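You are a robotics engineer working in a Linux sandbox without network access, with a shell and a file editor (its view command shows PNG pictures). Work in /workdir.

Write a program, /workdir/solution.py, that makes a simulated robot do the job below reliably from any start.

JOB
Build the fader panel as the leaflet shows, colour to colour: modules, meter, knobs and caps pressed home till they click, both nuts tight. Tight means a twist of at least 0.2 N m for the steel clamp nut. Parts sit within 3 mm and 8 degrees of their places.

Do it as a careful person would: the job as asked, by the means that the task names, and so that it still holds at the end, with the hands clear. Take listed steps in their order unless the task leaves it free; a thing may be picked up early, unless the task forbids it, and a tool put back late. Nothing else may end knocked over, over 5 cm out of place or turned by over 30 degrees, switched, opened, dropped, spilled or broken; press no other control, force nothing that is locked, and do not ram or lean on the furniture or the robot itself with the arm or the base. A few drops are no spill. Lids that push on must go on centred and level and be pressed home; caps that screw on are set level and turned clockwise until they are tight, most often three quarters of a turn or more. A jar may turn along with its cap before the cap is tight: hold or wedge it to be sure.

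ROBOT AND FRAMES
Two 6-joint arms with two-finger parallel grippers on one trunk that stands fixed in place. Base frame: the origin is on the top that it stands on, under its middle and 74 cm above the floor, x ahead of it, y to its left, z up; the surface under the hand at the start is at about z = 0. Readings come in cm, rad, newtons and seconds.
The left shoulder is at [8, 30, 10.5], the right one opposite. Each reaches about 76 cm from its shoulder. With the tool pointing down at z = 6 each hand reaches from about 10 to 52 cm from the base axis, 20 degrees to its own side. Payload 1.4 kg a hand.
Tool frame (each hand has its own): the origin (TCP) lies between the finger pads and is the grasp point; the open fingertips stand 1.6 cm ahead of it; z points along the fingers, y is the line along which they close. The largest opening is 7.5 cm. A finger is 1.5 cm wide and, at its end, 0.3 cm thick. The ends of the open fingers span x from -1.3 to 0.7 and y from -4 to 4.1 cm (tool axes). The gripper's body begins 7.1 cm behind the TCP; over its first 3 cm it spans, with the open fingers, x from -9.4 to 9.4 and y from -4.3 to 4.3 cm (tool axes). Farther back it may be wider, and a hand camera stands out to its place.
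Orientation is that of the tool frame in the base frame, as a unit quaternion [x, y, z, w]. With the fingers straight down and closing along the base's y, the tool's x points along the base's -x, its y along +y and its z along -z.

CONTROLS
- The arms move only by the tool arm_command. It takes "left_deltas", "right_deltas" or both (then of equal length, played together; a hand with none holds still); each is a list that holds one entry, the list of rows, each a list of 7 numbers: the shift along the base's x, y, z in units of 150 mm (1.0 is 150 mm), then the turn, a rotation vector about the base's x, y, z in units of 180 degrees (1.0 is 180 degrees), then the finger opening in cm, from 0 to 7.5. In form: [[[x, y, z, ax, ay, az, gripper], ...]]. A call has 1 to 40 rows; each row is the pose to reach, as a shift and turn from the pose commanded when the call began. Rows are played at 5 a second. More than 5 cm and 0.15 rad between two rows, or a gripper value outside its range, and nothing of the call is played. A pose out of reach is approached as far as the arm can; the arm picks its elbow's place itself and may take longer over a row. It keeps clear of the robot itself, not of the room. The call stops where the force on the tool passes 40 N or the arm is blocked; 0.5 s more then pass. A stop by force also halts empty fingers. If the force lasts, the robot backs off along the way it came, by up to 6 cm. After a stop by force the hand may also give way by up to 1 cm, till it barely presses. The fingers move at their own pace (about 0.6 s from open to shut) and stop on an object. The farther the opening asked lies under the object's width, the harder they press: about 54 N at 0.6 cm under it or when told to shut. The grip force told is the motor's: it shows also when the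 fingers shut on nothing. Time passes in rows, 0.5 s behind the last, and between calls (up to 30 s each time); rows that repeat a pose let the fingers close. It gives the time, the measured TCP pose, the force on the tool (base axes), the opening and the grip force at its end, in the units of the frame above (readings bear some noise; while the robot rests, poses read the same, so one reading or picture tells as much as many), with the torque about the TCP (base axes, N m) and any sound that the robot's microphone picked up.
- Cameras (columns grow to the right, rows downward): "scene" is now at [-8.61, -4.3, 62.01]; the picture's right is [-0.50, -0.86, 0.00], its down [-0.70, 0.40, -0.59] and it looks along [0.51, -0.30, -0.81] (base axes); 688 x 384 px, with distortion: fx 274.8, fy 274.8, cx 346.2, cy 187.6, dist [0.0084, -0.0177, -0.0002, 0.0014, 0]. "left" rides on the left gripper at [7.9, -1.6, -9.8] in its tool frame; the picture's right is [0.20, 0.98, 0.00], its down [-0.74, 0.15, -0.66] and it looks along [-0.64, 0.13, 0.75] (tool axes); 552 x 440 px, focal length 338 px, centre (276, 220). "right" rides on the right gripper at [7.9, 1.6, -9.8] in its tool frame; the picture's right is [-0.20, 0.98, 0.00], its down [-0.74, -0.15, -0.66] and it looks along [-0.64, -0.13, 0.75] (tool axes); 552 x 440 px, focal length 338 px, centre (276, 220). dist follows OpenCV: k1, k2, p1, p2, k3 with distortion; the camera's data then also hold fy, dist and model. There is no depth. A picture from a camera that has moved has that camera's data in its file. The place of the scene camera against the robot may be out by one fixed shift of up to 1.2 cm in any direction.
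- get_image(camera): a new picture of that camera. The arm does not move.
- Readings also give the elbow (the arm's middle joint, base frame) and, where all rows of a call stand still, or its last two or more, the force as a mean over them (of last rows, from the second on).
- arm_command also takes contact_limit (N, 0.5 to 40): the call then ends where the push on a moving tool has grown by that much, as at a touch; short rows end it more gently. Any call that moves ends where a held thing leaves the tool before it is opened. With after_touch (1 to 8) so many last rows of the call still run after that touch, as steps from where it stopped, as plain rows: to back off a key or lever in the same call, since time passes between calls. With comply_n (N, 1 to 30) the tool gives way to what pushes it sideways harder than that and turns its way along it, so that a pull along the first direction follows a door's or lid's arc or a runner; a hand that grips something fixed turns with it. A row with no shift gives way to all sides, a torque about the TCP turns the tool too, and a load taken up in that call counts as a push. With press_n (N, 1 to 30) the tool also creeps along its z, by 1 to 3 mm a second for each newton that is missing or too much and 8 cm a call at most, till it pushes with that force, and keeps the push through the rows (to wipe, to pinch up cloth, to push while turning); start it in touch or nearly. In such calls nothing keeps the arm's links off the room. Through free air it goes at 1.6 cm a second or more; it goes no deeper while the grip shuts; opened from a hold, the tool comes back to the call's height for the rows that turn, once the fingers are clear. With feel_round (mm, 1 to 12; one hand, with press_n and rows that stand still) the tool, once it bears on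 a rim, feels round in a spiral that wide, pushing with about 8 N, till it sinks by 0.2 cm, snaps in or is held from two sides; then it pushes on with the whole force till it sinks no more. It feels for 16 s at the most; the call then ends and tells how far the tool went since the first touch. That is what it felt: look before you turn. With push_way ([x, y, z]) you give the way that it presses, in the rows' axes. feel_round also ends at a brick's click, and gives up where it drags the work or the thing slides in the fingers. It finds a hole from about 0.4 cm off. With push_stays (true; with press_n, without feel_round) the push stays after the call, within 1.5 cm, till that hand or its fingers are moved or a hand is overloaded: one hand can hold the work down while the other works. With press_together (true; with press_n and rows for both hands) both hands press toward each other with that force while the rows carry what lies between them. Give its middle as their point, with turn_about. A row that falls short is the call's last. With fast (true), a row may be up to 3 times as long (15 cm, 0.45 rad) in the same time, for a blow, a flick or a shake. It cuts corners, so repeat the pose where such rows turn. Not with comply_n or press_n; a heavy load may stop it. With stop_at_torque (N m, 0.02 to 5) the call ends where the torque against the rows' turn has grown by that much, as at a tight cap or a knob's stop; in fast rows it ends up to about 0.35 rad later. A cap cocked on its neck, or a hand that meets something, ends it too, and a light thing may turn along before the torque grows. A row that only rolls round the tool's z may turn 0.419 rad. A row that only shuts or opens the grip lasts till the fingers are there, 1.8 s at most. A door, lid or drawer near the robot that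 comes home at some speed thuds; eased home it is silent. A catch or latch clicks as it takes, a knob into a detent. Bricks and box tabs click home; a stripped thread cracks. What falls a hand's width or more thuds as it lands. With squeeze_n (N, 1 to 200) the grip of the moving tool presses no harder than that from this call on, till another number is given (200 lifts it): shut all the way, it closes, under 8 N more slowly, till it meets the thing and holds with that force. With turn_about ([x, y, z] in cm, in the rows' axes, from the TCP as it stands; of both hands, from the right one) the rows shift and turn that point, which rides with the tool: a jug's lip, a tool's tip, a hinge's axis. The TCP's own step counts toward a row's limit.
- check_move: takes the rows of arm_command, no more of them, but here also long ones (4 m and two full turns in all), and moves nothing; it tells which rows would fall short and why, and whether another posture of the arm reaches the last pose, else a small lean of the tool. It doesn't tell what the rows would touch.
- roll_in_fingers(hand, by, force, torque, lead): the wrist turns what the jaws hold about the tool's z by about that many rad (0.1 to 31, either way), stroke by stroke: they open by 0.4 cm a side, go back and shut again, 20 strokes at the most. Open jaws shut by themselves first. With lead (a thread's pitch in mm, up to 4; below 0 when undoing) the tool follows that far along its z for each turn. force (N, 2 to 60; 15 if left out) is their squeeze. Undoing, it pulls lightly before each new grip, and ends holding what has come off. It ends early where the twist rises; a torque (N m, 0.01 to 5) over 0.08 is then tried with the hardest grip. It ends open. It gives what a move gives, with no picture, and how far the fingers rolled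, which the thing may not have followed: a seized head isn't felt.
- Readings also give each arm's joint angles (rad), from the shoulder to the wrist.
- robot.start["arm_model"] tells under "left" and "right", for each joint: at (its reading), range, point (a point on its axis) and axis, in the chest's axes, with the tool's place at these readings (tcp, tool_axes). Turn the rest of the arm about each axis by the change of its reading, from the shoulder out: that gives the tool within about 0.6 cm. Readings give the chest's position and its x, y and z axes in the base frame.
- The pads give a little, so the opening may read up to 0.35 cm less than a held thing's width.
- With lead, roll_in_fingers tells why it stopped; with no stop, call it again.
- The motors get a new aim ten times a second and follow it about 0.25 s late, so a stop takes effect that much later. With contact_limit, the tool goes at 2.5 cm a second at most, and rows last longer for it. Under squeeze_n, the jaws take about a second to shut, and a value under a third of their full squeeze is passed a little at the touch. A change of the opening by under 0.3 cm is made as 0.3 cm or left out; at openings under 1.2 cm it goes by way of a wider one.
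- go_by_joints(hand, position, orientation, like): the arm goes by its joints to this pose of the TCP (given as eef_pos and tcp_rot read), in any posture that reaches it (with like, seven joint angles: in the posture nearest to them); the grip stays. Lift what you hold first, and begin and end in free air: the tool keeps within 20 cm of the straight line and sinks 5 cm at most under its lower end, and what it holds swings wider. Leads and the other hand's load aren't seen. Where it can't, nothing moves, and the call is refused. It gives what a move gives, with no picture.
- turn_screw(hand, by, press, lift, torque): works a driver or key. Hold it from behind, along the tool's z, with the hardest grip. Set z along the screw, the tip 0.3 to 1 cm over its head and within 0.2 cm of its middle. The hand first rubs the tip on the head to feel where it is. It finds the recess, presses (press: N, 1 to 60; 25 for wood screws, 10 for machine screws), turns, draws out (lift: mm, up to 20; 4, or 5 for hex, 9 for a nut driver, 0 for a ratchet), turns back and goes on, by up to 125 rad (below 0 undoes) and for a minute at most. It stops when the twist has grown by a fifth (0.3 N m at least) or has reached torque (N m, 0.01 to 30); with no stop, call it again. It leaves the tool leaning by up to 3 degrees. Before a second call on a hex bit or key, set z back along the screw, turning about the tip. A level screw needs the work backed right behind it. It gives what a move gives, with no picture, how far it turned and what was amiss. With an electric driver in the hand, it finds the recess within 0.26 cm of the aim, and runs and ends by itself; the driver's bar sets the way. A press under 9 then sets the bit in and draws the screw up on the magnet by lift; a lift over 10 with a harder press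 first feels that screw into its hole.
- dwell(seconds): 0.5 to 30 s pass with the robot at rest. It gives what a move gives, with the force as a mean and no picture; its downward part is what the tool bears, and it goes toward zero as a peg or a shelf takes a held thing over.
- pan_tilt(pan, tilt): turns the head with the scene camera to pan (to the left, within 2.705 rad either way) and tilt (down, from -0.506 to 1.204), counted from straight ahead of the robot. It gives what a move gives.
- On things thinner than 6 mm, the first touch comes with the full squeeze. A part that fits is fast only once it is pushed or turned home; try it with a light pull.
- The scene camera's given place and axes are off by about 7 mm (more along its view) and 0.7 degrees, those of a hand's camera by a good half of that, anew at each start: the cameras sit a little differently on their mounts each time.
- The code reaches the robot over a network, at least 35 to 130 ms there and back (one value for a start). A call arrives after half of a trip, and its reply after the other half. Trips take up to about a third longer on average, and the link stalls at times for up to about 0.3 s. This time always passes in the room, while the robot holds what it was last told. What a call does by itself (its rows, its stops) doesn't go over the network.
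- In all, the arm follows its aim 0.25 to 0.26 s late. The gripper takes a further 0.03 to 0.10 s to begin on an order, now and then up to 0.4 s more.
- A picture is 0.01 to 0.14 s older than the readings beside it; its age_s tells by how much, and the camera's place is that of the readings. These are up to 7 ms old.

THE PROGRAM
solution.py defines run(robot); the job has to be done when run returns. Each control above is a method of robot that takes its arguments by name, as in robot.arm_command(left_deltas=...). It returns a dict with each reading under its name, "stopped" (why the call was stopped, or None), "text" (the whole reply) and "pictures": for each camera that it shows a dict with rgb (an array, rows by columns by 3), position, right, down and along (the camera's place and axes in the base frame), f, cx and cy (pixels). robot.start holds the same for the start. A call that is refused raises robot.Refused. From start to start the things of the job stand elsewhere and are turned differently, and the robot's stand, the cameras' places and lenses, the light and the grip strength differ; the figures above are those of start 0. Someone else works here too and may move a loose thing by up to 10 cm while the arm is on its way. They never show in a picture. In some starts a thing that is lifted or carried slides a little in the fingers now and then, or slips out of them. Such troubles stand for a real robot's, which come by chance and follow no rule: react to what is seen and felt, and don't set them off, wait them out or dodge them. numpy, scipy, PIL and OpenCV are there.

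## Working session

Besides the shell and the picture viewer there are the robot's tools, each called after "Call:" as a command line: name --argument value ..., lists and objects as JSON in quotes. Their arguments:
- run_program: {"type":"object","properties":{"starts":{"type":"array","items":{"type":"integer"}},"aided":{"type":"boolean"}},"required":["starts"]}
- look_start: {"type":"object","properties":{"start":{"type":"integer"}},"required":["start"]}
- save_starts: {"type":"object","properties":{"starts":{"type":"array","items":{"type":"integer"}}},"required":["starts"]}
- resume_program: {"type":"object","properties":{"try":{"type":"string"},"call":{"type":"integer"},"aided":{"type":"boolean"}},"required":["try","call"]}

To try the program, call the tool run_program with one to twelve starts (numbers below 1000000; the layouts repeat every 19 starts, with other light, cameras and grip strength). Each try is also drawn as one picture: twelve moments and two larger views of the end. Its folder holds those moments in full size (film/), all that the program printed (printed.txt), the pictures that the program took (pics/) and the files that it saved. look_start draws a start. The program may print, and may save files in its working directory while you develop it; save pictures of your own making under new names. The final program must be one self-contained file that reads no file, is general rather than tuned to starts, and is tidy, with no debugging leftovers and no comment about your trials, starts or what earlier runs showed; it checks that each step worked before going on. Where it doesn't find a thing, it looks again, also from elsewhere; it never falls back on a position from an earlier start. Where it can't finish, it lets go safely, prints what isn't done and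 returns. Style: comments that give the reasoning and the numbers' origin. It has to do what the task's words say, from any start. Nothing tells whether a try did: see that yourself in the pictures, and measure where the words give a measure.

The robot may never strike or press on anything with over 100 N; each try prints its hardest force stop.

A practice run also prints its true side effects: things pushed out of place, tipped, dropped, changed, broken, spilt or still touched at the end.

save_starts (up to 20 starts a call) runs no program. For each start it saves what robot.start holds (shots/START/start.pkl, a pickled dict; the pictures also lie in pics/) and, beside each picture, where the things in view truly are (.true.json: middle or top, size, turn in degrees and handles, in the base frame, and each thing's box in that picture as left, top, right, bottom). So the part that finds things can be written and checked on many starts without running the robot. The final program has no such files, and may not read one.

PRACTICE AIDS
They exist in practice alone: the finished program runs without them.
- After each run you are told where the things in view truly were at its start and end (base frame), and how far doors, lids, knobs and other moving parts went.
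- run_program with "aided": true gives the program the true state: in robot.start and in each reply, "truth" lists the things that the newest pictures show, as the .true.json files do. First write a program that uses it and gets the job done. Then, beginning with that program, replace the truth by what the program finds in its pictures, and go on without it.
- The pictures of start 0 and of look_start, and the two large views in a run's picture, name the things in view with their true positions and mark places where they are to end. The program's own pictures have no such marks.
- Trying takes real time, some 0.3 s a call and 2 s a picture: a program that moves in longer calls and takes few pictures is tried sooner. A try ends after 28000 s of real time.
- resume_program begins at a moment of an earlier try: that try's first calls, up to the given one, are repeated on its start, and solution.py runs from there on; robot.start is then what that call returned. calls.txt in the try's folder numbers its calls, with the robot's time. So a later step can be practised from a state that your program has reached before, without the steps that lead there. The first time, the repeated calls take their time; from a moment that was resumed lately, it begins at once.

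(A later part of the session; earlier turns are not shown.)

```bash
cd /workdir; cat src/g_grasp.py src/i_hands.py
```

```text
from f_find import *

# ---------------------------------------------------------------------------
# Which arm takes a part, how, and where it goes next.
# Costs are in rough units of risk: 1 is a noticeably worse grip or posture.
# ---------------------------------------------------------------------------

PITCHES = np.arange(-36, 37, 6) * DEG  # beyond this the gripper's body comes down on the table
CANTS = np.array([0, 12, -12, 24, -24]) * DEG  # beyond this the upper finger misses even a knob
RELEASE = 0.9  # how much wider than a part the fingers open to let go of it
LOOK = 4.0  # from this far behind the grip, the fingers no longer hide the part


class Move:
    """An arm takes a thing from the tool pose pick, with the fingers that far open.

    It comes from the readings hover along down. held is the thing's pose once the pads have squared it.
    """

    def __init__(self, arm, pick, held, hover, down, width, opening, cost):
        self.arm, self.pick, self.held, self.hover, self.down = arm, pick, held, hover, down
        self.width, self.opening, self.cost, self.direct = width, opening, cost, True


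def strain(arm, poses, rise):
    """The cost of coming near the joints' ends at these poses or that far above them; infinite beyond reach."""
    leeway = np.minimum(*(arm.chain.leeway(arm.model.rough_readings(T)) for T in (poses, shifted(poses, rise * EZ))))
    return np.where(leeway > 0.045, 6 * np.maximum(0.2 - leeway, 0), np.inf)


def cheapest(costs, most):
    """The indices of the lowest finite costs, in their order."""
    order = np.argsort(costs, axis=None)[:most]
    return zip(*np.unravel_index(order[np.isfinite(costs.flat[order])], costs.shape))


def fallen(thing, T, level):
    """A part as it comes to lie when it is let go at T: on the face that is lowest."""
    kind, up = thing.kind, T[2, :3]
    R = T[:3, :3] @ rotation(unit(np.cross(np.eye(3)[np.argmax(np.abs(up))] * np.sign(up), up))
                             * np.arccos(min(1.0, np.abs(up).max())))
    T = pose(apply(T, kind.middle) - R @ kind.middle, R)
    return Thing(kind, thing.colour, shifted(T, (level - apply(T, kind.corners)[:, 2].min()) * EZ))


class Picks:
    """The tool poses from which the fingers can take a thing as it lies.

    The hand may pitch about the line along which it closes. With a cant it also leans along
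    that line, away from the robot's own body, and tips a small part as it closes.
    """

    def __init__(self, thing, obstacles, failed=(), cants=(0,)):
        self.thing, self.obstacles = thing, obstacles
        self.failed = [move for move in failed if np.linalg.norm(move.pick[:3, 3] - thing.middle) < 3]
        self.fitting = {}
        self.own = None if thing.kind.small else Obstacles(thing.solids)
        kind, T = thing.kind, thing.pose
        corners = apply(T, kind.corners)
        pitch, aside, short = (v.ravel() for v in np.meshgrid(PITCHES, (0, 0.35, -0.35), (0, 0.3, 0.7)))
        poses, grabs, costs, self.ways = [np.zeros((0, 4, 4))], [np.zeros((0, 4, 4))], [[]], []
        for (point, axis, width), side, cant in itertools.product(kind.grips, (1, -1), cants):
            middle, y = apply(T, point), side * T[:3, :3] @ axis
            if abs(y[2]) > (0.1 if kind.turns == 24 and axis[2] == 0 else 0.3 if cant else 0.6):
                continue
            # The fingertips' lower corner stays 0.25 cm above the thing's underside.
            depth = ((corners - middle) @ unit(y * y[2] - EZ)).max() - 0.25
            depth = min(kind.bite, depth - (width / 2 + 0.7) * abs(np.sin(cant))) - short
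            tipping = pose(middle, rotation(cant * unit(np.cross(y, EZ)))) @ pose(-middle)
            y = tipping[:3, :3] @ y
            down = unit(y * y[2] - EZ)
            z = np.outer(np.cos(pitch), down) + np.outer(np.sin(pitch), np.cross(y, down))
            R = np.stack([np.cross(y, z), np.broadcast_to(y, z.shape), z], axis=-1)
            bite = (depth - np.maximum(*((x - aside) * -np.sin(pitch) for x in (0.73, -0.54)))) / np.cos(pitch)
            held_at = np.c_[aside, 0 * aside, TIP - bite]
            enough = bite > -0.3
            poses.append(pose(middle - (R @ held_at[..., None])[..., 0], R)[enough])
            grabs.append(inverse(tipping @ T) @ poses[-1])  # the tool in the thing's frame
            costs.append((2 * np.abs(aside) + 2 * short + 3 * np.maximum(0.3 - bite, 0) + 3 * abs(y[2]) + 2 * abs(cant)
                          + 0.3 * (axis is not kind.grips[0][1] and kind.turns < 4) + 0.3 * abs(point[1]))[enough])
            self.ways += [(down, width)] * enough.sum()
        self.poses, self.grabs, self.costs = (np.concatenate(part) for part in (poses, grabs, costs))

    def turn_to(self, T):
        """0 for the poses that are turned like T, up to 2 for those that are turned right round."""
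        return np.abs(3 - np.einsum("nij,ij->n", self.poses[:, :3, :3], T[:3, :3])) / 2

    def cost_for(self, arm):
        cost = self.costs + strain(arm, self.poses, 2.0)
        some = np.isfinite(cost)
        if some.any():
            room = guard_room(arm.chain, arm.model.rough_readings(self.poses[some]), 3.0)
            # The command leads the tool by some millimetres, and the guard is known to a few more.
            cost[some] += np.where(room > 0, 0.4 * np.maximum(2.5 - room, 0) + 5 * np.maximum(1.2 - room, 0), np.inf)
        # A plan should stay the same when it is made anew on the way, but not when it has failed.
        return cost + 0.25 * np.sqrt(self.turn_to(arm.tool)) + sum(
            1.2 * np.exp(-self.turn_to(move.pick) / 0.08) for move in self.failed if move.arm is arm)

    def fit(self, i):
        """(opening, added cost) with which the fingers get round the thing, or None."""
        if i not in self.fitting:
            T, self.fitting[i] = self.poses[i], None
            for spare, margin, cost in ((1.6, 0.4, 0), (1.1, 0.2, 0.4), (0.7, 0.05, 1.2)):
                opening = min(OPEN, self.ways[i][1] + spare)
                if self.obstacles.admit(T, opening, margin) and (not self.own or self.own.admit(T, opening, 0)):
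                    self.fitting[i] = opening, cost
                    break
        return self.fitting[i]

    def move(self, arm, i, cost):
        """The move for one of the poses, if the arm gets there."""
        T, (down, width), fit = self.poses[i], self.ways[i], self.fit(i)
        q = fit and arm.reaches(T, 0.03)
        if q is None or self.obstacles.room(arm, q, fit[0]) <= 0:
            return None
        options = []
        # Near the robot's own body there is more room along the fingers than straight above.
        for way in (down, T[:3, 2]):
            hover = arm.reaches(shifted(T, -LOOK * way), 0.03)
            hover = raised(arm, q, LOOK, -way) if hover is None else hover
            options.append((min(self.obstacles.room(arm, hover, fit[0]), 1.5), hover, way))
        room, hover, down = max(options, key=lambda option: option[0])
        if room < 0.3 or hover is q:
            return None
        return Move(arm, T, T @ inverse(self.grabs[i]), hover, down, width, fit[0], cost + fit[1] + 1.5 - room)


class Planner:
    def __init__(self, bench, arms):
        self.bench, self.arms, self.failed = bench, arms, []

    def obstacles(self, but=None):
        return Obstacles(self.bench.room + self.bench.blocks + self.bench.solids(but))

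    @staticmethod
    def home_costs(arm, kind, grabs, home):
        """For each grab (the tool in the part's frame) and each of the part's like turns: tool pose and cost."""
        places = home @ kind.spins @ grabs[:, None]
        lean = np.arccos(np.clip(-grabs[:, 2, 2], -1, 1))
        cost = np.where(lean < 27 * DEG, (lean / (14 * DEG)) ** 2, np.inf)
        cost = np.repeat(cost[:, None], kind.turns, axis=1)
        some = np.isfinite(cost[:, 0])
        cost[some] += strain(arm, places[some], kind.brim - kind.seat + 0.6)
        return places, cost

    def way_home(self, arm, home):
        """The pose at home in which the held thing is best put in, or None."""
        thing = arm.load.thing
        places, costs = self.home_costs(arm, thing.kind, inverse(arm.load.hold)[None], home)
        obstacles = self.obstacles()
        for _, k in cheapest(costs, 24):
            if obstacles.admit(shifted(places[0, k], 0.15 * EZ), arm.opening + RELEASE, 0.1):
                return home @ thing.kind.spins[k]
        return None

    def direct(self, picks, home):
        """The best move that takes a thing straight home, or None."""
        kind, best = picks.thing.kind, None
        for arm in self.arms:
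            first = picks.cost_for(arm)
            some = np.flatnonzero(np.isfinite(first))
            places, costs = self.home_costs(arm, kind, picks.grabs[some], home)
            costs += first[some, None]
            for i, in cheapest(costs.min(axis=1), 200):
                if best and costs[i].min() >= best.cost:
                    break
                width = picks.ways[some[i]][1]
                cost = picks.fit(some[i]) and next((costs[i, k] for k, in cheapest(costs[i], 8)
                                                    if picks.obstacles.admit(places[i, k], width + RELEASE, 0.15)), None)
                move = cost is not None and picks.move(arm, some[i], cost)
                if move and (not best or move.cost < best.cost):
                    best = move
        return best

    @staticmethod
    def set_down_costs(kind, grabs):
        """For each grab and each pitch of the tool: the cost of letting go of the part like that."""
        ups = np.array([tool_pose(np.zeros(3), 0, pitch)[2, :3] for pitch in PITCHES])
        tilt = np.arccos(np.clip(grabs[:, 2, :3] @ ups.T, -1, 1))
        # Up to 33 degrees a part falls upright; with more it is only a step on the way.
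        askew = np.abs(tilt - np.pi / 2 * np.rint(tilt / (np.pi / 2)))
        return (np.where(askew < 33 * DEG, (askew / (18 * DEG)) ** 2, np.inf) + (PITCHES / (30 * DEG)) ** 2
                + 8 * np.rint(tilt / (np.pi / 2)))

    def spots(self, thing, home, obstacles):
        """Free places on board and table, and the cost of each: they should be handy for the arm nearest home."""
        points = apply(self.bench.console, self.bench.GRID[self.bench.GRID[:, 0] > -22])
        points[:, 2] = self.bench.ground(points)
        level = np.ptp(self.bench.ground(points[:, None] + 2.5 * self.bench.AROUND), axis=1) == 0
        room = np.min([solid.clearance(points + 0.4 * EZ) for solid in obstacles.solids[2:]], axis=0)
        radius = min((np.linalg.norm((points - arm.chain.foot)[:, :2], axis=1) for arm in self.arms),
                     key=lambda r: r[np.argmin(np.linalg.norm(points - home[:3, 3], axis=1))])
        cost = (0.1 * np.maximum(np.abs(radius - 31) - 5, 0) + 0.4 * np.maximum(6 - room, 0)
                + 0.01 * np.linalg.norm(points - thing.middle, axis=1))
        free = level & (room > 3.5)
        return points[free], cost[free]

    def set_down(self, arm, thing, grab, width, home):
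        """(cost, tool pose) for laying a held thing down where it can be taken better; None if there is no place."""
        kind, obstacles = thing.kind, self.obstacles(thing)
        spots, spot_costs = self.spots(thing, home, obstacles)
        pitch_costs = self.set_down_costs(kind, grab[None])[0]
        tools, costs = [], []
        for j, in cheapest(pitch_costs, 3):
            R = turned(tool_pose(np.zeros(3), 0, PITCHES[j])[:3, :3], 18)
            middle = R @ apply(inverse(grab), kind.middle)
            middle[:, 2] = (apply(inverse(grab), kind.corners) @ R[0, 2]).min()
            tools.append(pose(spots[:, None] - middle, R))
            costs.append(pitch_costs[j] + spot_costs[:, None] + strain(arm, tools[-1], 2.0)
                         + np.where(guard_room(arm.chain, arm.model.rough_readings(tools[-1]).reshape(-1, 6), 4.0) > 3,
                                    0, np.inf).reshape(len(spots), -1))
        if not costs:
            return None
        # A little chance keeps the candidates from being all alike.
        tools, costs = np.array(tools), np.array(costs)
        others, found, trials = Obstacles(obstacles.solids[2:]), [], 0
        for index in cheapest(costs + np.random.default_rng(0).random(costs.shape), 1500):
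            T = tools[index] @ inverse(grab)
            points = apply(T, kind.points)
            if (np.ptp(self.bench.ground(points)) > 0 or others.clearance(points) < 1.2
                    or not obstacles.admit(shifted(tools[index], 0.1 * EZ), width + RELEASE, 0.5)):
                continue
            lying = fallen(thing, T, spots[index[1], 2])
            onward = self.direct(Picks(lying, obstacles), home) if lying.upright else None
            found.append((costs[index] + (onward.cost if onward else 8 + spot_costs[index[1]]), tools[index]))
            trials += 4 if onward or not lying.upright else 1
            if trials >= 24:
                break
        return min(found, key=lambda f: f[0], default=None)

    def plan(self, thing, home):
        """The best move with a thing: straight home, or else to a place from where it gets there."""
        body = [np.zeros(3)] + [arm.chain.foot for arm in self.arms]
        cramped = thing.kind.small and np.linalg.norm((body - thing.middle)[:, :2], axis=1).min() < 13
        picks = Picks(thing, self.obstacles(thing), self.failed, CANTS if cramped else (0,))
        best = self.direct(picks, home)
        for arm in self.arms:
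            later = self.set_down_costs(thing.kind, picks.grabs).min(axis=1, initial=np.inf)
            first, tried = picks.cost_for(arm) + 3.5, []  # a second handling has its own risk
            for i, in cheapest(first + later, 400):
                if len(tried) == 3 or best and first[i] + later[i] >= best.cost:
                    break
                if any(np.abs(picks.poses[i, :3, :3] - R).max() < 0.08 for R in tried):
                    continue
                move = picks.move(arm, i, first[i])
                if move:
                    tried.append(move.pick[:3, :3])
                    rest = self.set_down(arm, thing, picks.grabs[i], move.width, home)
                    move.cost, move.direct = move.cost + (rest[0] if rest else np.inf), False
                    if rest and (not best or move.cost < best.cost):
                        best = move
        return best
from h_look import *

# ---------------------------------------------------------------------------
# Taking parts and laying them down.
# ---------------------------------------------------------------------------


class Hands(Scout):
    HOVER = 3.0  # the hand leaves straight upward by this much

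    def __init__(self, robot):
        super().__init__(robot)
        self.farther = {}  # for each hand and kind, the corrections of the parts that went home

    def approach(self, kind, colour, home):
        """Brings a hand over a part, until the look from there confirms the plan."""
        arm, picture, second_looks = None, None, 0
        for attempt in range(9):
            thing = self.find(kind, colour)
            move = self.planner.plan(thing, home)
            say(' plan', thing, thing.middle, round(np.degrees(np.arccos(np.clip(thing.pose[2, 2], -1, 1)))), round(thing.doubt, 2), thing.sure, move and (move.arm.hand, move.direct, round(move.cost, 1), round(np.degrees(np.arccos(-move.pick[2, 2]))), move.opening))  # DEV
            fresh = picture in thing.views[:1]
            if move is None or fresh and not thing.sure and second_looks < 2:
                arm, picture, second_looks = None, self.inspect(thing.middle, thing.views), second_looks + 1
                continue
            shift, twist = np.linalg.norm(gap(move.arm.tool, move.arm.model.tool(move.hover)).reshape(2, 3), axis=1)
            there = arm is move.arm and shift < 1.5 and twist < 0.35
            if there and fresh:
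                return thing, move
            if there:
                self.planner.failed.append(move)
                arm = None
                continue
            # If each look changes the plan, the same arm's last one has to do.
            settled = fresh and arm is move.arm and attempt >= 5
            arm = move.arm
            try:
                self.travel(arm, move.hover, move.opening)
            except Trouble:
                self.planner.failed += [move, move]
                raise
            if settled:
                return thing, move
            picture = self.study(arm)
        raise Trouble(f"no sure way to take the {thing}")

    def take(self, kind, colour, home):
        thing, move = self.approach(kind, colour, home)
        arm = move.arm
        arm.grip = move.opening
        self.glide(arm, shifted(move.pick, -2.0 * move.down), move.pick)
        arm.settle(move.pick, (0.15, 0.15, 0.1), 1.5 * DEG, tries=3)
        say(' at pick', gap(move.pick, arm.tool)[:3], arm.force)  # DEV
        self.bench.forget(thing)
        if np.linalg.norm(gap(move.pick, arm.tool)[:3]) < 0.5:
            hold = inverse(arm.tool) @ move.held
            arm.set_grip(0, squeeze_n=200)
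            say(' gripped', arm.opening, move.width)  # DEV
            # The pads give by about a millimetre.
            if abs(arm.opening - move.width + 0.08) < 0.3:
                arm.load = Load(thing, hold, move, np.median(self.farther.get((arm.hand, kind), [0.0])))
                self.rise(arm, self.HOVER, -move.down)
                self.watch(arm)
                return arm
        self.let_go(arm, move.opening, -move.down)
        self.planner.failed.append(move)
        self.bench.leads.append((thing.middle, colour or kind))
        raise Trouble(f"the fingers didn't get the {thing} as planned")

    def watch(self, arm, pressing=False):
        """A look that has to show the load in the fingers."""
        self.verify(arm)
        picture = self.look(arm, pressing)
        if not picture.shows_load:
            raise Trouble(f"the {arm.load.thing} isn't seen in the fingers")
        return picture

    def let_go(self, arm, opening, way=EZ):
        arm.load = None
        arm.relax()
        arm.set_grip(opening)
        self.rise(arm, self.HOVER, way)

    def lay_down(self, arm, home):
        """Lays the load on a free place, turned as far upright as the hand can."""
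        load = arm.load
        for _ in range(4):
            found = self.planner.set_down(arm, load.thing, inverse(load.hold), load.width, home)
            if found is None:
                break
            T = found[1] @ load.hold
            self.travel(arm, raised(arm, arm.model.readings(found[1]), self.HOVER))
            self.study(arm)
            moved = np.linalg.norm(gap(T, found[1] @ load.hold).reshape(2, 3), axis=1) > (0.4, 0.1)
            points = apply(T, load.thing.kind.points)
            if not moved.any() and Obstacles(self.bench.solids()).clearance(points) > 0.8:
                say(' lay down at', apply(T, load.thing.kind.middle), round(np.degrees(np.arccos(np.clip(T[2, 2], -1, 1)))), round(found[0], 1))  # DEV
                return self.release_at(arm, T @ inverse(load.hold), self.bench.ground(points).max())
        self.put_back(arm)

    def put_back(self, arm):
        """Returns the load to where it was taken from."""
        load, move = arm.load, arm.load.origin
        self.travel(arm, move.hover)
        sunk = load.thing.level - apply(move.pick, load.points)[:, 2].min()
        say(' put back', sunk)  # DEV
        self.release_at(arm, shifted(move.pick, max(sunk, 0) * EZ), load.thing.level, -move.down)

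    def release_at(self, arm, goal, level, way=EZ):
        load = arm.load
        T = goal @ load.hold
        # Commanded 2 mm too deep, the soft arm sets it down with about 2 N.
        self.glide(arm, shifted(goal, 1.5 * way), shifted(goal, -0.2 * EZ), free=False)
        self.let_go(arm, load.width + RELEASE + 0.6, way)
        self.bench.things.append(fallen(load.thing, T, level))
        self.study(arm)

    def free_hands(self, home):
        """After trouble: gets whatever is held safely out of the fingers."""
        for arm in self.arms:
            for way in (lambda: self.lay_down(arm, home), lambda: self.put_back(arm), lambda: self.put_back(arm)):
                if arm.load:
                    try:
                        way()
                    except Trouble as trouble:
                        say('TROUBLE in freeing', trouble)  # DEV
                        continue
```

```bash
cd /workdir; cat src/h_look.py
```

```text
from g_grasp import *
from base import say  # DEV

# ---------------------------------------------------------------------------
# Getting about and looking round.
# ---------------------------------------------------------------------------


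class Trouble(Exception):
    """A step went wrong in a way that a new try may mend."""


class Load:
    """A thing in the fingers. hold is its pose in the tool's frame, and origin the move that took it.

    One camera tells its distance only by its size, to a millimetre or two; farther is the
    correction along the line of sight that contacts at known heights have shown.
    """

    def __init__(self, thing, hold, origin, farther):
        self.thing, self.origin, self.width, self.farther = thing, origin, origin.width, farther
        # The pads centre it and turn its nearest axis along the way they close.
        across = hold[1, :3]
        k = np.argmax(np.abs(across))
        R = hold[:3, :3] if thing.kind.turns == 24 and k < 2 else (
            rotation(np.cross(hold[:3, k] * np.sign(across[k]), EY)) @ hold[:3, :3])
        self.point = min((grip[0] for grip in thing.kind.grips), key=lambda p: np.linalg.norm(apply(hold, p)))
        self.hold = pose(apply(hold, self.point) * (1, 0, 1) - R @ self.point, R)
        self.gripped = self.seen = self.hold
        self.expect(self.hold, (0.25, 0.04, 0.15), (0.7, 2.5, 0.7))
        self.clearest = 0.8  # the best support that its fits have had

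    def scatter_of(self, hold, shift, degrees):
        return spread(pose(apply(hold, self.point)), shift, np.array(degrees) * DEG)

    def expect(self, hold, shift, degrees):
        self.usual, self.scatter = hold, self.scatter_of(hold, shift, degrees)

    @property
    def points(self):
        return apply(self.hold, self.thing.kind.points)

    @property
    def firm(self):
        """Whether it still sits between the pads about as it was gripped."""
        slid = (apply(self.hold, self.point) - apply(self.gripped, self.point))[2]
        return slid < 0.45 and angle_between(self.hold[:3, 2], self.gripped[:3, 2]) < 15 * DEG

    def see(self, picture, mount, pressing):
        """Measures the hold. False if the thing isn't seen in the fingers."""
        back, first = inverse(mount), self.seen is self.gripped
        sight = unit(apply(back @ self.seen, self.point))

        def fitted(hold, scatter, tries):
            return best_fit(picture, self.thing.shape, back @ hold, carried(back, scatter), (), tries, self.clearest - 0.1)

        def moved(fit):
            # Only a shift across the view counts: a thing's apparent size changes with the light.
            return np.linalg.norm(np.cross(apply(fit.T, self.point), sight)) > (0.35 if first else 0.14)

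        fit = plain = fitted(self.usual, self.scatter, 2)
        if moved(fit) or fit.support < self.clearest - 0.1:
            # One camera can't tell a slide from a shift across its view, but things slide downwards.
            down = unit(-(picture.camera @ back)[2, :3] * (1, 0, 1))
            scatter = self.scatter_of(self.seen, (0.08 + 0.07 * first, 0.04, 0.08), (1, 3, 1))
            scatter[:3, :3] += 0.25 * np.outer(down, down)
            slid = fitted(shifted(self.seen, 0.3 * down), scatter, 5)
            if moved(slid) and slid.support > fit.support + (-0.05 if moved(fit) else 0.1):
                fit = slid
        # A touch may have swung it about the line between the pads. But while it is
        # pressed into its place, that place hides some of its edges.
        pivot, least = pose(apply(self.seen, self.point)), (10 if self.thing.kind.small else 2) * DEG
        for angle in (0, 20, -20, 40, -40, 60, -60, 80, -80):
            if fit.support < self.clearest - (0.45 if pressing else 0.3):
                hold = pivot @ turn(angle * DEG * EY) @ inverse(pivot) @ self.seen
                swung = fitted(hold, self.scatter_of(hold, (0.4, 0.05, 0.3), (2, 9, 2)), 2)
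                if swung.support > fit.support + 0.13 and angle_between(swung.T[:3, 2], plain.T[:3, 2]) > least:
                    fit = swung
        self.support = fit.support  # DEV
        if fit.support < (0.5 if moved(fit) else 0.4):
            return False
        self.seen, self.clearest = mount @ fit.T, max(self.clearest, fit.support)
        self.hold = mount @ shifted(fit.T, self.farther * sight)
        if fit is not plain:
            self.expect(self.seen, (0.15, 0.04, 0.12), (0.7, 2.5, 0.7))
            say('   refit', round(plain.support, 2))  # DEV
        return True

    def touches(self, picture, T, height):
        """Learns from a picture that showed it at T while it bore on something of known height."""
        sight = unit(apply(T, self.point) - picture.camera[:3, 3])
        self.farther = float(np.clip(self.farther + 0.8 * (height - T[2, 3]) / sight[2], -0.3, 0.3))


class Scout:
    """Both arms, the bench, and all that it takes to know where things are."""

    # Half a module's length round each thing may be in the way after someone has moved it,
    # so long ways keep above the tallest of them.
    CLUTTER = box_solid((-100, -150, 0), (150, 150, MAT + 4.2))

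    def __init__(self, robot):
        self.robot = robot
        self.arms = [Arm(robot, hand) for hand in ("left", "right")]
        self.random = np.random.default_rng(0)
        self.bench, self.planner, self.views = None, None, {}

    # -- Moving ---------------------------------------------------------------

    def surroundings(self, arm):
        """The solids in an arm's way, and those that it keeps out of on long ways."""
        other = next(a for a in self.arms if a is not arm)
        studs = box_solid((-10.2, -17.2, 0), (10.2, 11.2, STUD_TOP)).moved(self.bench.console)
        return self.bench.room + self.bench.solids() + arm_solids(other), [self.CLUTTER, studs]

    def obstacles(self, arm):
        return Obstacles(sum(self.surroundings(arm), []))

    def verify(self, arm):
        """Raises Trouble if the last move was stopped or the load has gone."""
        if arm.load and arm.opening < arm.load.width - 0.6:
            self.lose(arm)
        if arm.reply["stopped"]:
            raise Trouble(f"the {arm.hand} arm was stopped: {arm.reply['stopped']}")

    def lose(self, arm):
        thing, arm.load = arm.load.thing, None
        self.bench.leads.append((arm.tool[:3, 3] * (1, 1, 0) + MAT * EZ, thing.colour or thing.kind))
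        raise Trouble(f"the {thing} has left the fingers")

    def travel(self, arm, q, opening=None):
        """Takes an arm to joint readings by a free way, after the other one has made room."""
        for other in self.arms:
            if other is not arm and not other.parked:
                self.park(other)
        self.drive(arm, q, arm.grip if opening is None else opening)

    def drive(self, arm, q, opening):
        # A way that was barred is tried again higher up.
        for least in (0, 2, 4):
            legs = plan_way(arm, q, opening, *self.surroundings(arm), least)
            if legs is None:
                raise Trouble(f"no free way for the {arm.hand} arm")
            arm.parked = False
            if opening > arm.opening and legs[0] and guard_room(arm.chain, arm.here, opening) < 2:
                # There is no room to open the fingers before the hand has risen.
                arm.cruise(legs[:1])
                self.verify(arm)
                legs = legs[1:]
            arm.grip = opening
            arm.cruise(legs)
            self.verify(arm)
            if np.abs(arm.q - q).max() < 0.07:
                return
            say('  fell short', arm.q - q)  # DEV
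        raise Trouble(f"the {arm.hand} arm doesn't get there")

    def glide(self, arm, *goals, free=True):
        """Moves the tool along straight lines."""
        path, origin = [], arm.tool
        for goal in goals:
            part, origin = arm.line(goal, origin=origin), goal
            if part is None:
                raise Trouble(f"beyond the {arm.hand} arm's reach")
            path += part
        arm.follow(path, free=free)
        self.verify(arm)

    def rise(self, arm, height, way=EZ):
        arm.follow([raised(arm, arm.here, h, way) for h in np.linspace(0, height, int(height) + 2)[1:]])
        self.verify(arm)

    def park(self, arm):
        """Folds an arm high on its own side, as far out as the wall allows."""
        outward, obstacles = np.sign(arm.chain.foot[1]) * arm.chain.sign[0], self.obstacles(arm)
        for heading in (50, 35, 20, 5):
            q = np.array([outward * heading * DEG, -0.11, 1.87, 1.38, np.pi / 2, 0])
            if obstacles.room(arm, q, OPEN) >= 3:
                break
        self.drive(arm, q, arm.grip)
        arm.parked = True

    # -- Taking pictures ------------------------------------------------------

    def look(self, arm, pressing=False):
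        """A picture of the hand's camera, placed by the console where that is in view."""
        model, bench = arm.model, self.bench
        model.drift = np.eye(4)
        picture = arm.picture()
        if arm.load:
            picture.shows_load = arm.load.see(picture, model.mount, pressing)
            picture.blockers += [s.moved(inverse(model.mount) @ arm.load.hold) for s in arm.load.thing.shape.solids]
        T, covariance = model.prior(picture.state, bench.console)
        if pressing:
            # The joints give behind their encoders.
            covariance = covariance + spread(inverse(model.mount), 0.35, 1.0 * DEG)
        screens = [solid.moved(inverse(picture.camera)) for thing in bench.loose() for solid in thing.solids]
        fit = best_fit(picture, bench.built, T, covariance, screens, tries=6 if len(model.sightings) < 8 else 2)
        sound = not pressing and fit.support > 0.6
        if fit.support < 0.62 and fit.count > 100 and len(model.sightings) >= 8:
            # Now and then the joints come to rest a centimetre off their readings.
            wide = best_fit(picture, bench.built, T, covariance + spread(inverse(model.mount), 0.7, 1.3 * DEG), screens, tries=3)
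            if wide.support > fit.support + 0.12:
                fit, sound = wide, False
                say('   wide')  # DEV
        picture.anchored = fit.support > (0.6 if len(model.sightings) < 8 else 0.5) and fit.count > 60
        if picture.anchored:
            miss = gap(picture.camera @ inverse(model.mount), bench.console @ inverse(model.mount @ fit.T))  # DEV
            say('   look', arm.hand, round(fit.support, 2), fit.count, round(fit.strain, 1), miss[:3], miss[3:] / DEG, *(('load', round(arm.load.support, 2), apply(arm.load.hold, arm.load.point), gap(arm.load.usual, arm.load.hold)[3:] / DEG) if arm.load else ()))  # DEV
            if sound and (fit.strain < 7 or len(model.sightings) < 12):
                model.learn(picture.state, bench.console, fit)
            picture.camera = bench.console @ inverse(fit.T)
            model.drift = picture.camera @ inverse(arm.tool @ model.mount)
        else:  # DEV
            say('   look', arm.hand, 'free', round(fit.support, 2), fit.count, *(('load', round(arm.load.support, 2), apply(arm.load.hold, arm.load.point), gap(arm.load.usual, arm.load.hold)[3:] / DEG) if arm.load else ()))  # DEV
        return picture

    def study(self, arm):
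        picture = self.look(arm)
        self.bench.notice(picture)
        return picture

    def locate_console(self):
        """Finds the console with the scene camera, turning the head if it has to."""
        data, (pan, tilt) = self.robot.start["pictures"]["scene"], self.robot.start["head pan, tilt"]
        for turn_by in (0, 0, 0.4, -0.4, 0.8):
            console = find_console(Picture(data))
            if console is not None:
                self.bench = Bench(console)
                self.planner = Planner(self.bench, self.arms)
                return
            self.robot.pan_tilt(pan=pan + turn_by, tilt=tilt)
            data = self.robot.get_image(camera="scene")["pictures"]["scene"]
        raise Trouble("the console isn't in sight")

    def aimed_at(self, arm, point, distances, count):
        """Random readings with which the camera looks at a point from such a distance; the sight lines."""
        yaw, tilt, distance = self.random.uniform((-np.pi, -0.25, distances[0]), (np.pi, 0.5, distances[1]), (count, 3)).T
        R = Rotation.from_euler("ZY", np.c_[yaw, -tilt]).as_matrix() @ DOWN
        sight = R @ arm.model.mount[:3, 2] * distance[:, None]
        q = arm.model.rough_readings(pose(point - sight - R @ arm.model.mount[:3, 3], R))
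        good = arm.chain.leeway(q) > 0.07
        return q[good], sight[good]

    def see_fingers(self, arm):
        """The fingers show how the camera sits on the hand."""
        picture = arm.picture()
        picture.blockers = []
        fit = best_fit(picture, finger_shape(arm.hand, arm.opening), *arm.model.prior(None, np.eye(4)))
        say('   fingers', arm.opening, round(fit.support, 2))  # DEV
        if fit.support > 0.5:
            arm.model.learn(None, np.eye(4), fit)

    def calibrate(self, arm):
        """Looks at the console from the postures that tell most about the arm's errors."""
        console, model, obstacles = self.bench.console, arm.model, self.obstacles(arm)
        self.see_fingers(arm)
        views = []
        for distances in ((19, 30), (25, 45)):
            if len(views) < 30:
                readings, sights = self.aimed_at(arm, apply(console, (0, -2, DECK)), distances, 300)
                views += [(q, np.linalg.norm(sight)) for q, sight in zip(readings[:70], sights)
                          if obstacles.room(arm, q, OPEN) > 1.5]

        def gain(view):
            q, distance = view
            _, J, scatter = model.expect((q, np.sign(q - arm.q)), console)
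            learnt = np.linalg.slogdet(np.eye(6) + np.linalg.solve(scatter * (distance / 20) ** 2, J @ model.covariance @ J.T))[1]
            # The first view is a plain one that shows the whole console.
            return learnt - (3 * abs(q[5]) + abs(distance - 27) if not done else 0)

        done = 0
        for _ in range(min(12, len(views))):
            q, _ = views.pop(int(np.argmax([gain(view) for view in views])))
            try:
                self.travel(arm, q, (OPEN, 5, 3, 1.8, OPEN)[done])
            except Trouble:
                continue
            if self.look(arm).anchored:
                model.drift, done = np.eye(4), done + 1
                if done == 5:
                    say('calibrated', arm.hand, gap(model.design, model.mount)[:3], model.value[:6] / DEG, model.value[6:9])  # DEV
                    return
                if done > 1:
                    self.see_fingers(arm)
        raise Trouble(f"the {arm.hand} camera doesn't find the console")

    def overviews(self, arm):
        """Postures high over the table, each with the cells of the bench's grid that it shows well."""
        if arm not in self.views:
            cells, obstacles, lens = self.bench.cells, self.obstacles(arm), arm.picture()
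            screens, views = self.bench.room[2:] + self.bench.frame.solids, []
            # The hand points down, more or less, at any heading and roll.
            for q in self.random.uniform([-1.8, -0.4, 0.8, 0.9, 1.0, -1.95], [1.8, 0.7, 2.1, 1.48, 2.15, 1.95], (1200, 6)):
                T = arm.model.tool(q)
                if len(views) < 350 and 9 < T[2, 3] < 30 and T[2, 2] < -0.6 and obstacles.room(arm, q, OPEN) > 2:
                    lens.camera = T @ arm.model.mount
                    sight = cells - lens.camera[:3, 3]
                    distance = np.linalg.norm(sight, axis=1)
                    shown = (distance < 43) & (-sight[:, 2] > 0.6 * distance) & lens.inside(lens.pixel(cells), 18)
                    shown[shown] = lens.shows(cells[shown], screens, 0.5)
                    views.append((q, shown))
            self.views[arm] = views
        return self.views[arm]

    def sweep(self, arm, interest, least, until=lambda: False):
        """Takes the overviews that show most of the interesting cells, whose interest then fades."""
        views = self.overviews(arm)
        for _ in range(10):
            worth = [interest @ shown - 2 * np.abs(q - arm.q).max() for q, shown in views]
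            q, shown = views[int(np.argmax(worth))]
            if until() or (interest * (interest > 0.2)) @ shown < least:
                return
            del views[int(np.argmax(worth))]
            try:
                self.travel(arm, q, OPEN)
            except Trouble:
                continue
            self.study(arm)
            interest[shown] *= 0.1

    def survey(self):
        self.locate_console()
        bench = self.bench
        for arm in self.arms:
            self.park(arm)
        interest = np.ones(len(bench.cells))
        for arm in self.arms:
            self.calibrate(arm)
            # Each arm's errors tell a little about where the robot truly stands against the console.
            base = sum(a.model.value[Calibration.FOOT][:2] for a in self.arms) * 0.4
            bench.room = room_solids(bench.console, flat_pose(*base, 0))
            share = np.where(bench.cells[:, 1] * arm.chain.foot[1] > 0, 1, 0.15 if arm is self.arms[0] else 1)
            mine = interest * share
            self.sweep(arm, mine, 5)
            interest = mine / share
        say('survey', [(str(t), t.middle.round(1).tolist(), round(t.doubt, 2)) for t in bench.things])  # DEV

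    def inspect(self, point, earlier=()):
        return self.study(self.view(point, earlier))

    def view(self, point, earlier=()):
        """Brings a camera near a point, on another side than the earlier pictures were. Returns its arm."""
        options = []
        for arm in self.arms:
            readings, sights = self.aimed_at(arm, point, (16, 34), 600)
            costs = 0.25 * np.linalg.norm(sights, axis=1) + 0.3 * np.abs(readings - arm.q).max(axis=1) + arm.parked
            for picture in earlier:
                costs += 6 * np.maximum(unit(sights) @ unit(point - picture.camera[:3, 3]) - 0.6, 0)
            options += [(cost, arm, q, sight) for cost, q, sight in zip(costs, readings, sights)]
        screens = Obstacles(self.bench.room[1:] + [s for s in self.bench.solids() if s.clearance(point) > 0.7])
        obstacles = {arm: self.obstacles(arm) for arm in self.arms}
        for _, arm, q, sight in sorted(options, key=lambda option: option[0])[:200]:
            line = point + 0.5 * EZ - np.linspace(0.05, 0.8, 25)[:, None] * sight
            if screens.clearance(line) > 0.3 and obstacles[arm].room(arm, q, OPEN) > 0.5:
                self.travel(arm, q, OPEN)
                return arm
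        raise Trouble("no view of that place")

    def find(self, kind, colour):
        """A loose part of this kind: known already, or looked for where there are signs of it, then everywhere."""
        bench, tried = self.bench, []

        def known():
            return [thing for thing in bench.all_of(kind, colour) if not thing.seated]

        for search in range(3):
            for _ in range(8):
                if known():
                    return known()[0]
                # A cap of that colour may have been taken for another kind.
                signs = [(t.middle, t.views) for t in bench.loose() if t.kind in CAPS and t.colour == colour
                         and kind in CAPS and (not t.sure or t.doubt > 0.3 or len(bench.all_of(t.kind, colour)) > 1)]
                signs = [(point, []) for point, what in bench.leads[::-1] if what in (kind, colour or kind)
                         and all(np.linalg.norm((point - t.middle)[:2]) > 2.5 for t in bench.things)] + signs
                signs = [s for s in signs if sum(np.linalg.norm(s[0] - point) < 3 for point in tried) < 2]
                if not signs:
                    break
                point, views = signs[0]
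                tried.append(point)
                say(' inspect', point)  # DEV
                try:
                    self.inspect(point, views)
                except Trouble:
                    tried.append(point)
            # Who moves a thing leaves it within 10 cm.
            last = bench.last_seen.get((kind, colour))
            near = np.ones(len(bench.cells)) if last is None or search else (
                np.linalg.norm((bench.cells - last)[:, :2], axis=1) < 14) * 3.0
            say(' sweep', search, last)  # DEV
            for arm in sorted(self.arms, key=lambda a: np.linalg.norm(near @ bench.cells / near.sum() - a.chain.foot)):
                self.sweep(arm, near, 4, known)
        if known():
            return known()[0]
        raise Trouble(f"the {colour + ' ' if colour else ''}{kind.name} is nowhere to be seen")
```

```bash
cd /workdir; cat src/j_job.py
```

```text
from i_hands import *

# ---------------------------------------------------------------------------
# Putting the parts in.
# ---------------------------------------------------------------------------


class Fitter(Hands):
    # Where a part is aimed at each try, in units of its play: later tries search round the best guess.
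    SEARCH = [np.zeros(3)] * 4 + [(1 + k / 8) * rotation(2.4 * k * EZ)[0] for k in range(12)]
    PRESSES = (13, 20, 27, 33)  # N: push fits take up to about 25, and a call stops at 40

    def aim(self, arm, T):
        """Brings the load just above T, by the pictures. Returns its height over it."""
        load, kind = arm.load, arm.load.thing.kind
        reach = np.abs(kind.feet).max(axis=0) + 1e-6
        # A small part may lean a little, which leaves the last corrections to the wrist with its shorter lever.
        twist = np.minimum(np.array([0.1 / reach[1], 0.1 / reach[0], 0.7 * kind.play / reach.max()]),
                           (2.0 if kind.small else 1.3) * DEG)
        for attempt in range(8):
            self.watch(arm)
            if not load.firm:
                raise Trouble(f"the {load.thing} has shifted in the fingers")
            point = load.hold[:3, 3]
            height = (arm.tool @ load.hold)[2, 3] - T[2, 3]
            landing = arm.model.tool(arm.lowered(arm.here, point, height)) @ load.hold
            miss = max(np.linalg.norm((apply(landing, kind.feet) - apply(T, kind.feet))[:, :2], axis=1).max() / kind.play,
                       np.abs(gap(T, landing)[3:5] / twist[:2]).max() / 1.8)
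            say('  aim', round(miss, 1), round(height, 2), gap(T, landing)[:2], gap(T, landing)[3:] / DEG)  # DEV
            # The joints stick and slip by about a millimetre, so the wish for precision is eased by and by.
            if 0.1 < height < 1.0 and miss < 1 + 0.15 * attempt or attempt == 7:
                return height
            q = arm.reaches(T @ inverse(load.hold), 0.015)
            if q is None:
                raise Trouble(f"the {load.thing} sits too badly in the fingers")
            goal = arm.model.tool(arm.lowered(q, point, -np.clip(height, 0.45, 0.65)))
            if np.linalg.norm(gap(arm.tool, goal)[:3]) > 1.0:
                self.glide(arm, goal)
            arm.settle(goal, (0.8 * kind.play, 0.8 * kind.play, 0.3), twist, point, tries=4)

    def gauge(self, arm):
        """The picture and pose of a load that bears on something, and the height of its highest foot."""
        drift = arm.model.drift
        picture = self.watch(arm, pressing=True)
        T, arm.model.drift = arm.tool @ arm.load.hold, drift
        return picture, T, apply(T, arm.load.thing.kind.feet)[:, 2].max()

    def push(self, arm, T, force):
        """Pushes the load, which is about at T, straight down."""
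        q = arm.model.readings(T @ inverse(arm.load.hold))
        arm.command([arm.pushing(arm.here if q is None else q, arm.load.hold[:3, 3], force)], free=False)

    def enter(self, arm, brim, height):
        """Lowers the load on its recess or post. False if it stays on top."""
        load, kind = arm.load, arm.load.thing.kind
        # Commanded 7 mm past the brim, the arm presses with about 5 N if the part doesn't go in.
        arm.follow([arm.lowered(arm.here, load.hold[:3, 3], share * (height + 0.7)) for share in (0.5, 1)], free=False)
        picture, T, top = self.gauge(arm)
        say(' ## dip', kind.name, gap(brim, T)[:3], round(top - kind.brim, 2), gap(brim, T)[3:] / DEG, arm.force, round(load.farther, 2))  # DEV
        if kind.small and top > kind.brim - 0.25 and np.linalg.norm(gap(brim, T)[:2]) < 2 * kind.play:
            self.push(arm, brim, 12)
            picture, T, top = self.gauge(arm)
            say(' ## firm', kind.name, gap(brim, T)[:3], round(top - kind.brim, 2), gap(brim, T)[3:] / DEG, arm.force)  # DEV
        if top < kind.brim - 0.25:
            return True
        if kind.small and picture.anchored:
            load.touches(picture, T, kind.brim)
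        return False

    def slide_home(self, arm, target, clicks):
        """Takes a load that has entered all the way down. False if it sticks or doesn't click."""
        load, kind = arm.load, arm.load.thing.kind
        end = shifted(target, THREAD * EZ) if kind is NUT else target
        if kind not in CAPS:
            arm.follow(arm.line(shifted(end, -0.15 * EZ) @ inverse(load.hold), 0.6) or [arm.here], free=False)
            self.push(arm, end, 4)
            _, T, top = self.gauge(arm)
            say(' ## slid', kind.name, gap(end, T)[:3], round(top - end[2, 3], 2), gap(end, T)[3:] / DEG, arm.force)  # DEV
            # The catch of a push fit begins 2 mm above its seat.
            if top > end[2, 3] + {BAR: 0.3, NUT: 0.45}.get(kind, 0.6):
                return False
        if kind not in (BAR, NUT):
            for force in self.PRESSES:
                if arm.clicks == clicks and not arm.reply["stopped"]:
                    self.push(arm, target, force)
                    say('  press', force, arm.force)  # DEV
            if not arm.aim_known:
                arm.relax()
            self.push(arm, target, 1)
            picture, T, top = self.gauge(arm)
            say(' ## home', kind.name, arm.hand, gap(target, T)[:3], round(top - kind.seat, 2), gap(target, T)[3:] / DEG, 'cam', picture.camera[:3, :3].T @ gap(target, T)[:3], round(load.farther, 2))  # DEV
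            if arm.clicks == clicks or top > kind.seat + 0.35:
                return False
            if kind.small and picture.anchored:
                load.touches(picture, T, kind.seat)
                self.farther.setdefault((arm.hand, kind), []).append(load.farther)
        return True

    def put_in(self, arm, target):
        load = arm.load
        thing, kind = load.thing, load.thing.kind
        brim = shifted(target, (kind.brim - kind.seat) * EZ)
        self.travel(arm, raised(arm, arm.model.readings(brim @ inverse(load.hold)), 1.6))
        obstacles, stuck = self.planner.obstacles(), 0
        for offset in self.SEARCH:
            height = self.aim(arm, shifted(brim, kind.play * offset))
            if stuck == 3 or not obstacles.admit(shifted(target, 0.3 * EZ) @ inverse(load.hold), arm.opening + 0.4, 0):
                break
            above, clicks = arm.lowered(arm.here, load.hold[:3, 3], height - 0.55), arm.clicks
            if self.enter(arm, brim, height):
                if self.slide_home(arm, target, clicks):
                    self.let_go(arm, load.width + RELEASE)
                    return self.confirm(arm, thing, shifted(target, THREAD * EZ) if kind is NUT else target)
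                stuck += 1
                arm.follow(arm.line(arm.model.tool(above), 0.6) or [above], free=False)
            else:
                arm.follow([above], free=False)
        raise Trouble(f"the {thing} doesn't go in")

    def confirm(self, arm, thing, target):
        """Checks that a part has stayed in its place after the fingers have left."""
        bench = self.bench
        for again in (False, True):
            if again:
                arm = self.view(apply(target, thing.kind.mark), [picture])
            picture = self.look(arm)
            T = inverse(picture.camera) @ target
            fit = best_fit(picture, thing.shape, T, spread(T, (0.05, 0.05, 0.2), 1.0 * DEG), bench.screens(picture), tries=2)
            miss = gap(target, picture.camera @ fit.T)
            say(' confirm', thing, round(fit.support, 2), fit.count, miss[:3], miss[3:] / DEG)  # DEV
            if fit.support > 0.4 and np.abs(miss[:3]).max() < 0.35:
                bench.seat(thing, target)
                return thing
        # It may be perched there, at a height where it would not be looked for.
        fit = best_fit(picture, thing.shape, T, spread(T, 0.5, 8 * DEG), bench.screens(picture))
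        if fit.support > 0.65:
            perched = Thing(thing.kind, thing.colour, thing.kind.plain(picture.camera @ fit.T), flat=False)
            perched.level = apply(perched.pose, thing.kind.corners)[:, 2].min()
            bench.things.append(perched)
        bench.leads.append((apply(target, thing.kind.middle), thing.colour or thing.kind))
        raise Trouble(f"the {thing} hasn't stayed in its place")


# ---------------------------------------------------------------------------
# The nuts.
# ---------------------------------------------------------------------------

THREAD = 0.6  # a nut slides down its stud until it is this far above the bar
PITCH = 0.1  # and then sinks by this much with each turn


class Screwing:
    """A nut on its stud, and the stroke with which an arm turns it: tool poses, clockwise round its axis."""

    STEPS = 48  # to a full turn
    PAD = np.array([0.05, 0, 1.0])  # the point between the pads that is on the nut's axis
    WIDE = 4.6  # the opening that clears the nut on the quick way back
    # N m as read. The joints' friction adds up to 0.1 to the 0.2 that is asked for; the grip slips at 0.8.
    SNUG, TIGHT = 0.28, 0.48

    def __init__(self, job, nut, arm):
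        self.job, self.nut, self.heights, self.turns = job, nut, [THREAD], 0.0
        self.seat = pose((*nut.pose[:2, 3], NUT.seat), nut.pose[:3, :3])
        obstacles, best = job.planner.obstacles(nut), -np.inf
        for other, pitch in itertools.product(job.arms, PITCHES[2:-2]):
            R = turned(tool_pose(np.zeros(3), 0, pitch)[:3, :3], self.STEPS)[::-1]
            # The fingertips pass 4 mm over the bar.
            poses = pose(self.seat[:3, 3] + 0.88 * EZ - R @ self.PAD, R)
            readings = other.model.rough_readings(poses)
            good = other.chain.leeway(readings) > 0.07
            good[good] = [obstacles.room(other, q, self.WIDE) > 0.1 for q in readings[good]]
            runs = np.cumprod([np.roll(good, -k) for k in range(self.STEPS)], axis=0).sum(axis=0)
            merit = runs.max() - abs(pitch) / (4 * DEG) + 4 * (other is arm)
            if runs.max() > 4 and merit > best:
                best, self.arm, self.poses = merit, other, np.roll(poses, -np.argmax(runs), axis=0)[:runs.max()]
        if best == -np.inf:
            raise Trouble("there is no room to turn the nut")
        say(' ring', self.arm.hand, len(self.poses), round(np.degrees(np.arccos(-self.poses[0][2, 2]))))  # DEV

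    @property
    def height(self):
        """Over the bar. One picture tells it to a millimetre, so the last five are carried on by the turns."""
        return float(np.median(self.heights[-5:]))

    def path(self, steps, depth=0.0):
        """The readings at these steps of the stroke, which may be fractions."""
        # The last picture's correction holds for one roll of the hand only.
        self.arm.model.drift = np.eye(4)
        poses = [pose(self.seat[:3, 3]) @ turn(-2 * np.pi * step / self.STEPS * EZ)
                 @ shifted(self.poses[0], -self.seat[:3, 3] - depth * EZ) for step in steps]
        return [self.arm.chain.within(self.arm.model.readings(T), 0.04) for T in poses]

    def take_hold(self, force):
        """Brings the open fingers to the stroke's beginning, measures the nut's height and grips it."""
        arm, job = self.arm, self.job
        if np.linalg.norm(apply(arm.tool, self.PAD) - self.seat[:3, 3] - EZ) > 1.5:
            q = self.path([0])[0]
            job.travel(arm, raised(arm, q, job.HOVER), self.WIDE)
            arm.follow([raised(arm, q, height) for height in (2.4, 1.8, 1.2, 0.6)] + [q])
            job.verify(arm)
        else:
            arm.set_grip(self.WIDE)
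            step = np.argmax(np.einsum("nij,ij->n", self.poses[:, :3, :3], arm.tool[:3, :3]))
            arm.follow(self.path(np.linspace(step, 0, step // 3 + 2)[1:]), free=False, fast=True)
            job.verify(arm)
            arm.rest()
        picture = job.look(arm)
        T = inverse(picture.camera) @ self.nut.pose
        fit = best_fit(picture, self.nut.shape, T, spread(T, (0.04, 0.04, 0.25), 1 * DEG), tries=2)
        if fit.support > 0.5 and picture.anchored:
            self.heights.append((picture.camera @ fit.T)[2, 3] - NUT.seat)
        say('  nut', round(fit.support, 2), round(self.heights[-1], 2), round(self.height, 2), apply(arm.model.mount @ fit.T, (0, 0, 0.75)))  # DEV
        job.bench.seat(self.nut, shifted(self.seat, max(self.height, 0) * EZ))
        arm.settle(self.poses[0], (0.3, 0.3, 0.2), 4 * DEG, self.PAD, tries=2)
        arm.set_grip(0, squeeze_n=force)
        if abs(arm.opening - 2.45) > 0.35:
            raise Trouble("the fingers aren't on the nut")

    def turn(self, first, last, depth=0.0, **options):
        """Turns the gripped nut from one step to another. Returns the clockwise twist that it then bears."""
        arm = self.arm
        rows = int(np.ceil(abs(last - first) / (3 if options.get("fast") else 1)))
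        arm.follow(self.path(np.linspace(first, last, rows + 1)[1:], depth), free=False, **options)
        say('  turn', round(last, 1), arm.reply[arm.hand + '_wrist_torque'], arm.force, arm.opening)  # DEV
        self.job.verify(arm)
        turns = (last - first) / self.STEPS
        self.heights, self.turns = [height - PITCH * turns for height in self.heights], self.turns + turns
        return arm.reply[arm.hand + "_wrist_torque"][2]

    def run_down(self):
        """Spins the nut to two turns above the bar with a light grip, which slips before it can strain the thread."""
        for _ in range(9 * self.STEPS // len(self.poses)):
            # Once the thread has taken, the count of turns is a second guard against going too far.
            if self.height < 0.25 or self.height < 0.42 and self.turns > 4.4:
                return
            self.take_hold(12)
            # While the thread has yet to take, the nut is turned slowly and pushed down with about 3 N.
            starting = self.height > THREAD - 0.06
            self.turns = min(self.turns, 1.0) if starting else self.turns
            self.turn(0, len(self.poses) - 1, 0.15 * (self.height > THREAD - 0.1), fast=not starting)
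        raise Trouble("the nut doesn't go down")

    def tighten(self, limit):
        """Turns the nut with the hardest grip, in steps that get shorter as the twist grows, until it bears limit."""
        for _ in range(6 * self.STEPS // len(self.poses)):
            self.take_hold(200)
            at, step = 0.0, 0.5
            while at + step <= len(self.poses) - 1:
                twist, at = self.turn(at, at + step), at + step
                if twist >= limit:
                    if self.height > 0.32:
                        raise Trouble("the nut jams above the bar")
                    self.heights = [0.0] * 5
                    return
                step = 0.5 if twist > 0.3 else 1 if twist > 0.14 else min(2 * step, 4)
        raise Trouble("the nut doesn't get tight")

    def screw(self, limit=None):
        """Runs the nut down and, given a twist, tightens it; then the hand leaves."""
        for left in (3, 2, 1, 0):
            try:
                self.run_down()
                if limit:
                    self.tighten(limit)
                return
            except Trouble as trouble:
                say('TROUBLE', trouble)  # DEV
                if not left:
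                    raise
            finally:
                self.job.let_go(self.arm, self.WIDE)


# ---------------------------------------------------------------------------
# The job.
# ---------------------------------------------------------------------------


class Job(Fitter):
    def __init__(self, robot):
        super().__init__(robot)
        self.done, self.nuts, self.tight = set(), [], False

    def install(self, kind, colour, home):
        """Fetches a part and puts it in; one that lies badly is first laid down better. False if that fails."""
        troubles = 0
        for _ in range(12):
            try:
                arm = self.take(kind, colour, home)
                target = self.planner.way_home(arm, home) if arm.load.origin.direct and arm.load.firm else None
                if target is None:
                    self.lay_down(arm, home)
                    continue
                thing = self.put_in(arm, target)
            except Trouble as trouble:
                say('TROUBLE', trouble)  # DEV
                self.free_hands(home)
                troubles += 1
                if troubles == 5:
                    break
                continue
            if kind is NUT:
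                self.nuts.append(Screwing(self, thing, arm))
                self.robot.snapshot(self, 'screw')  # DEV
                self.nuts[-1].screw(Screwing.SNUG if len(self.nuts) == 2 else None)
            return True
        return False

    def work(self):
        if self.bench is None:  # DEV
            self.survey()
        for step in STEPS:
            # A part that fails gets another turn after the others of its step.
            for part in step * 2:
                kind, colour, x, y = part
                if part not in self.done:
                    self.robot.snapshot(self, f'{colour} {kind.name}')  # DEV
                    if self.install(kind, colour, self.bench.console @ flat_pose(x, y, kind.seat)):
                        self.done.add(part)
            if not self.done.issuperset(step):
                raise Trouble("the leaflet's next step can't be begun")
            if len(self.nuts) == 2 and not self.tight:
                # Only now that both are down: one nut alone would lever the bar up over the modules' edge.
                for nut in self.nuts:
                    nut.screw(Screwing.TIGHT)
                self.tight = True

    def withdraw(self):
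        """Leaves both hands empty and clear of the work."""
        if self.bench:
            self.free_hands(self.bench.console)
            for arm in self.arms * 2:
                if not arm.parked:
                    with contextlib.suppress(Trouble):
                        self.park(arm)

    def undone(self):
        names = [f"{colour or ''} {kind.name}".strip() for step in STEPS for kind, colour, *place in step
                 if (kind, colour, *place) not in self.done]
        return names + ["tightening the nuts"] * (not self.tight)


def run(robot):
    job = Job(robot)
    try:
        job.work()
    except (Trouble, robot.Refused) as trouble:
        print("Stopped:", trouble)
    finally:
        job.withdraw()
    print("Not done: " + ", ".join(job.undone()) if job.undone() else "The panel is built.")
```

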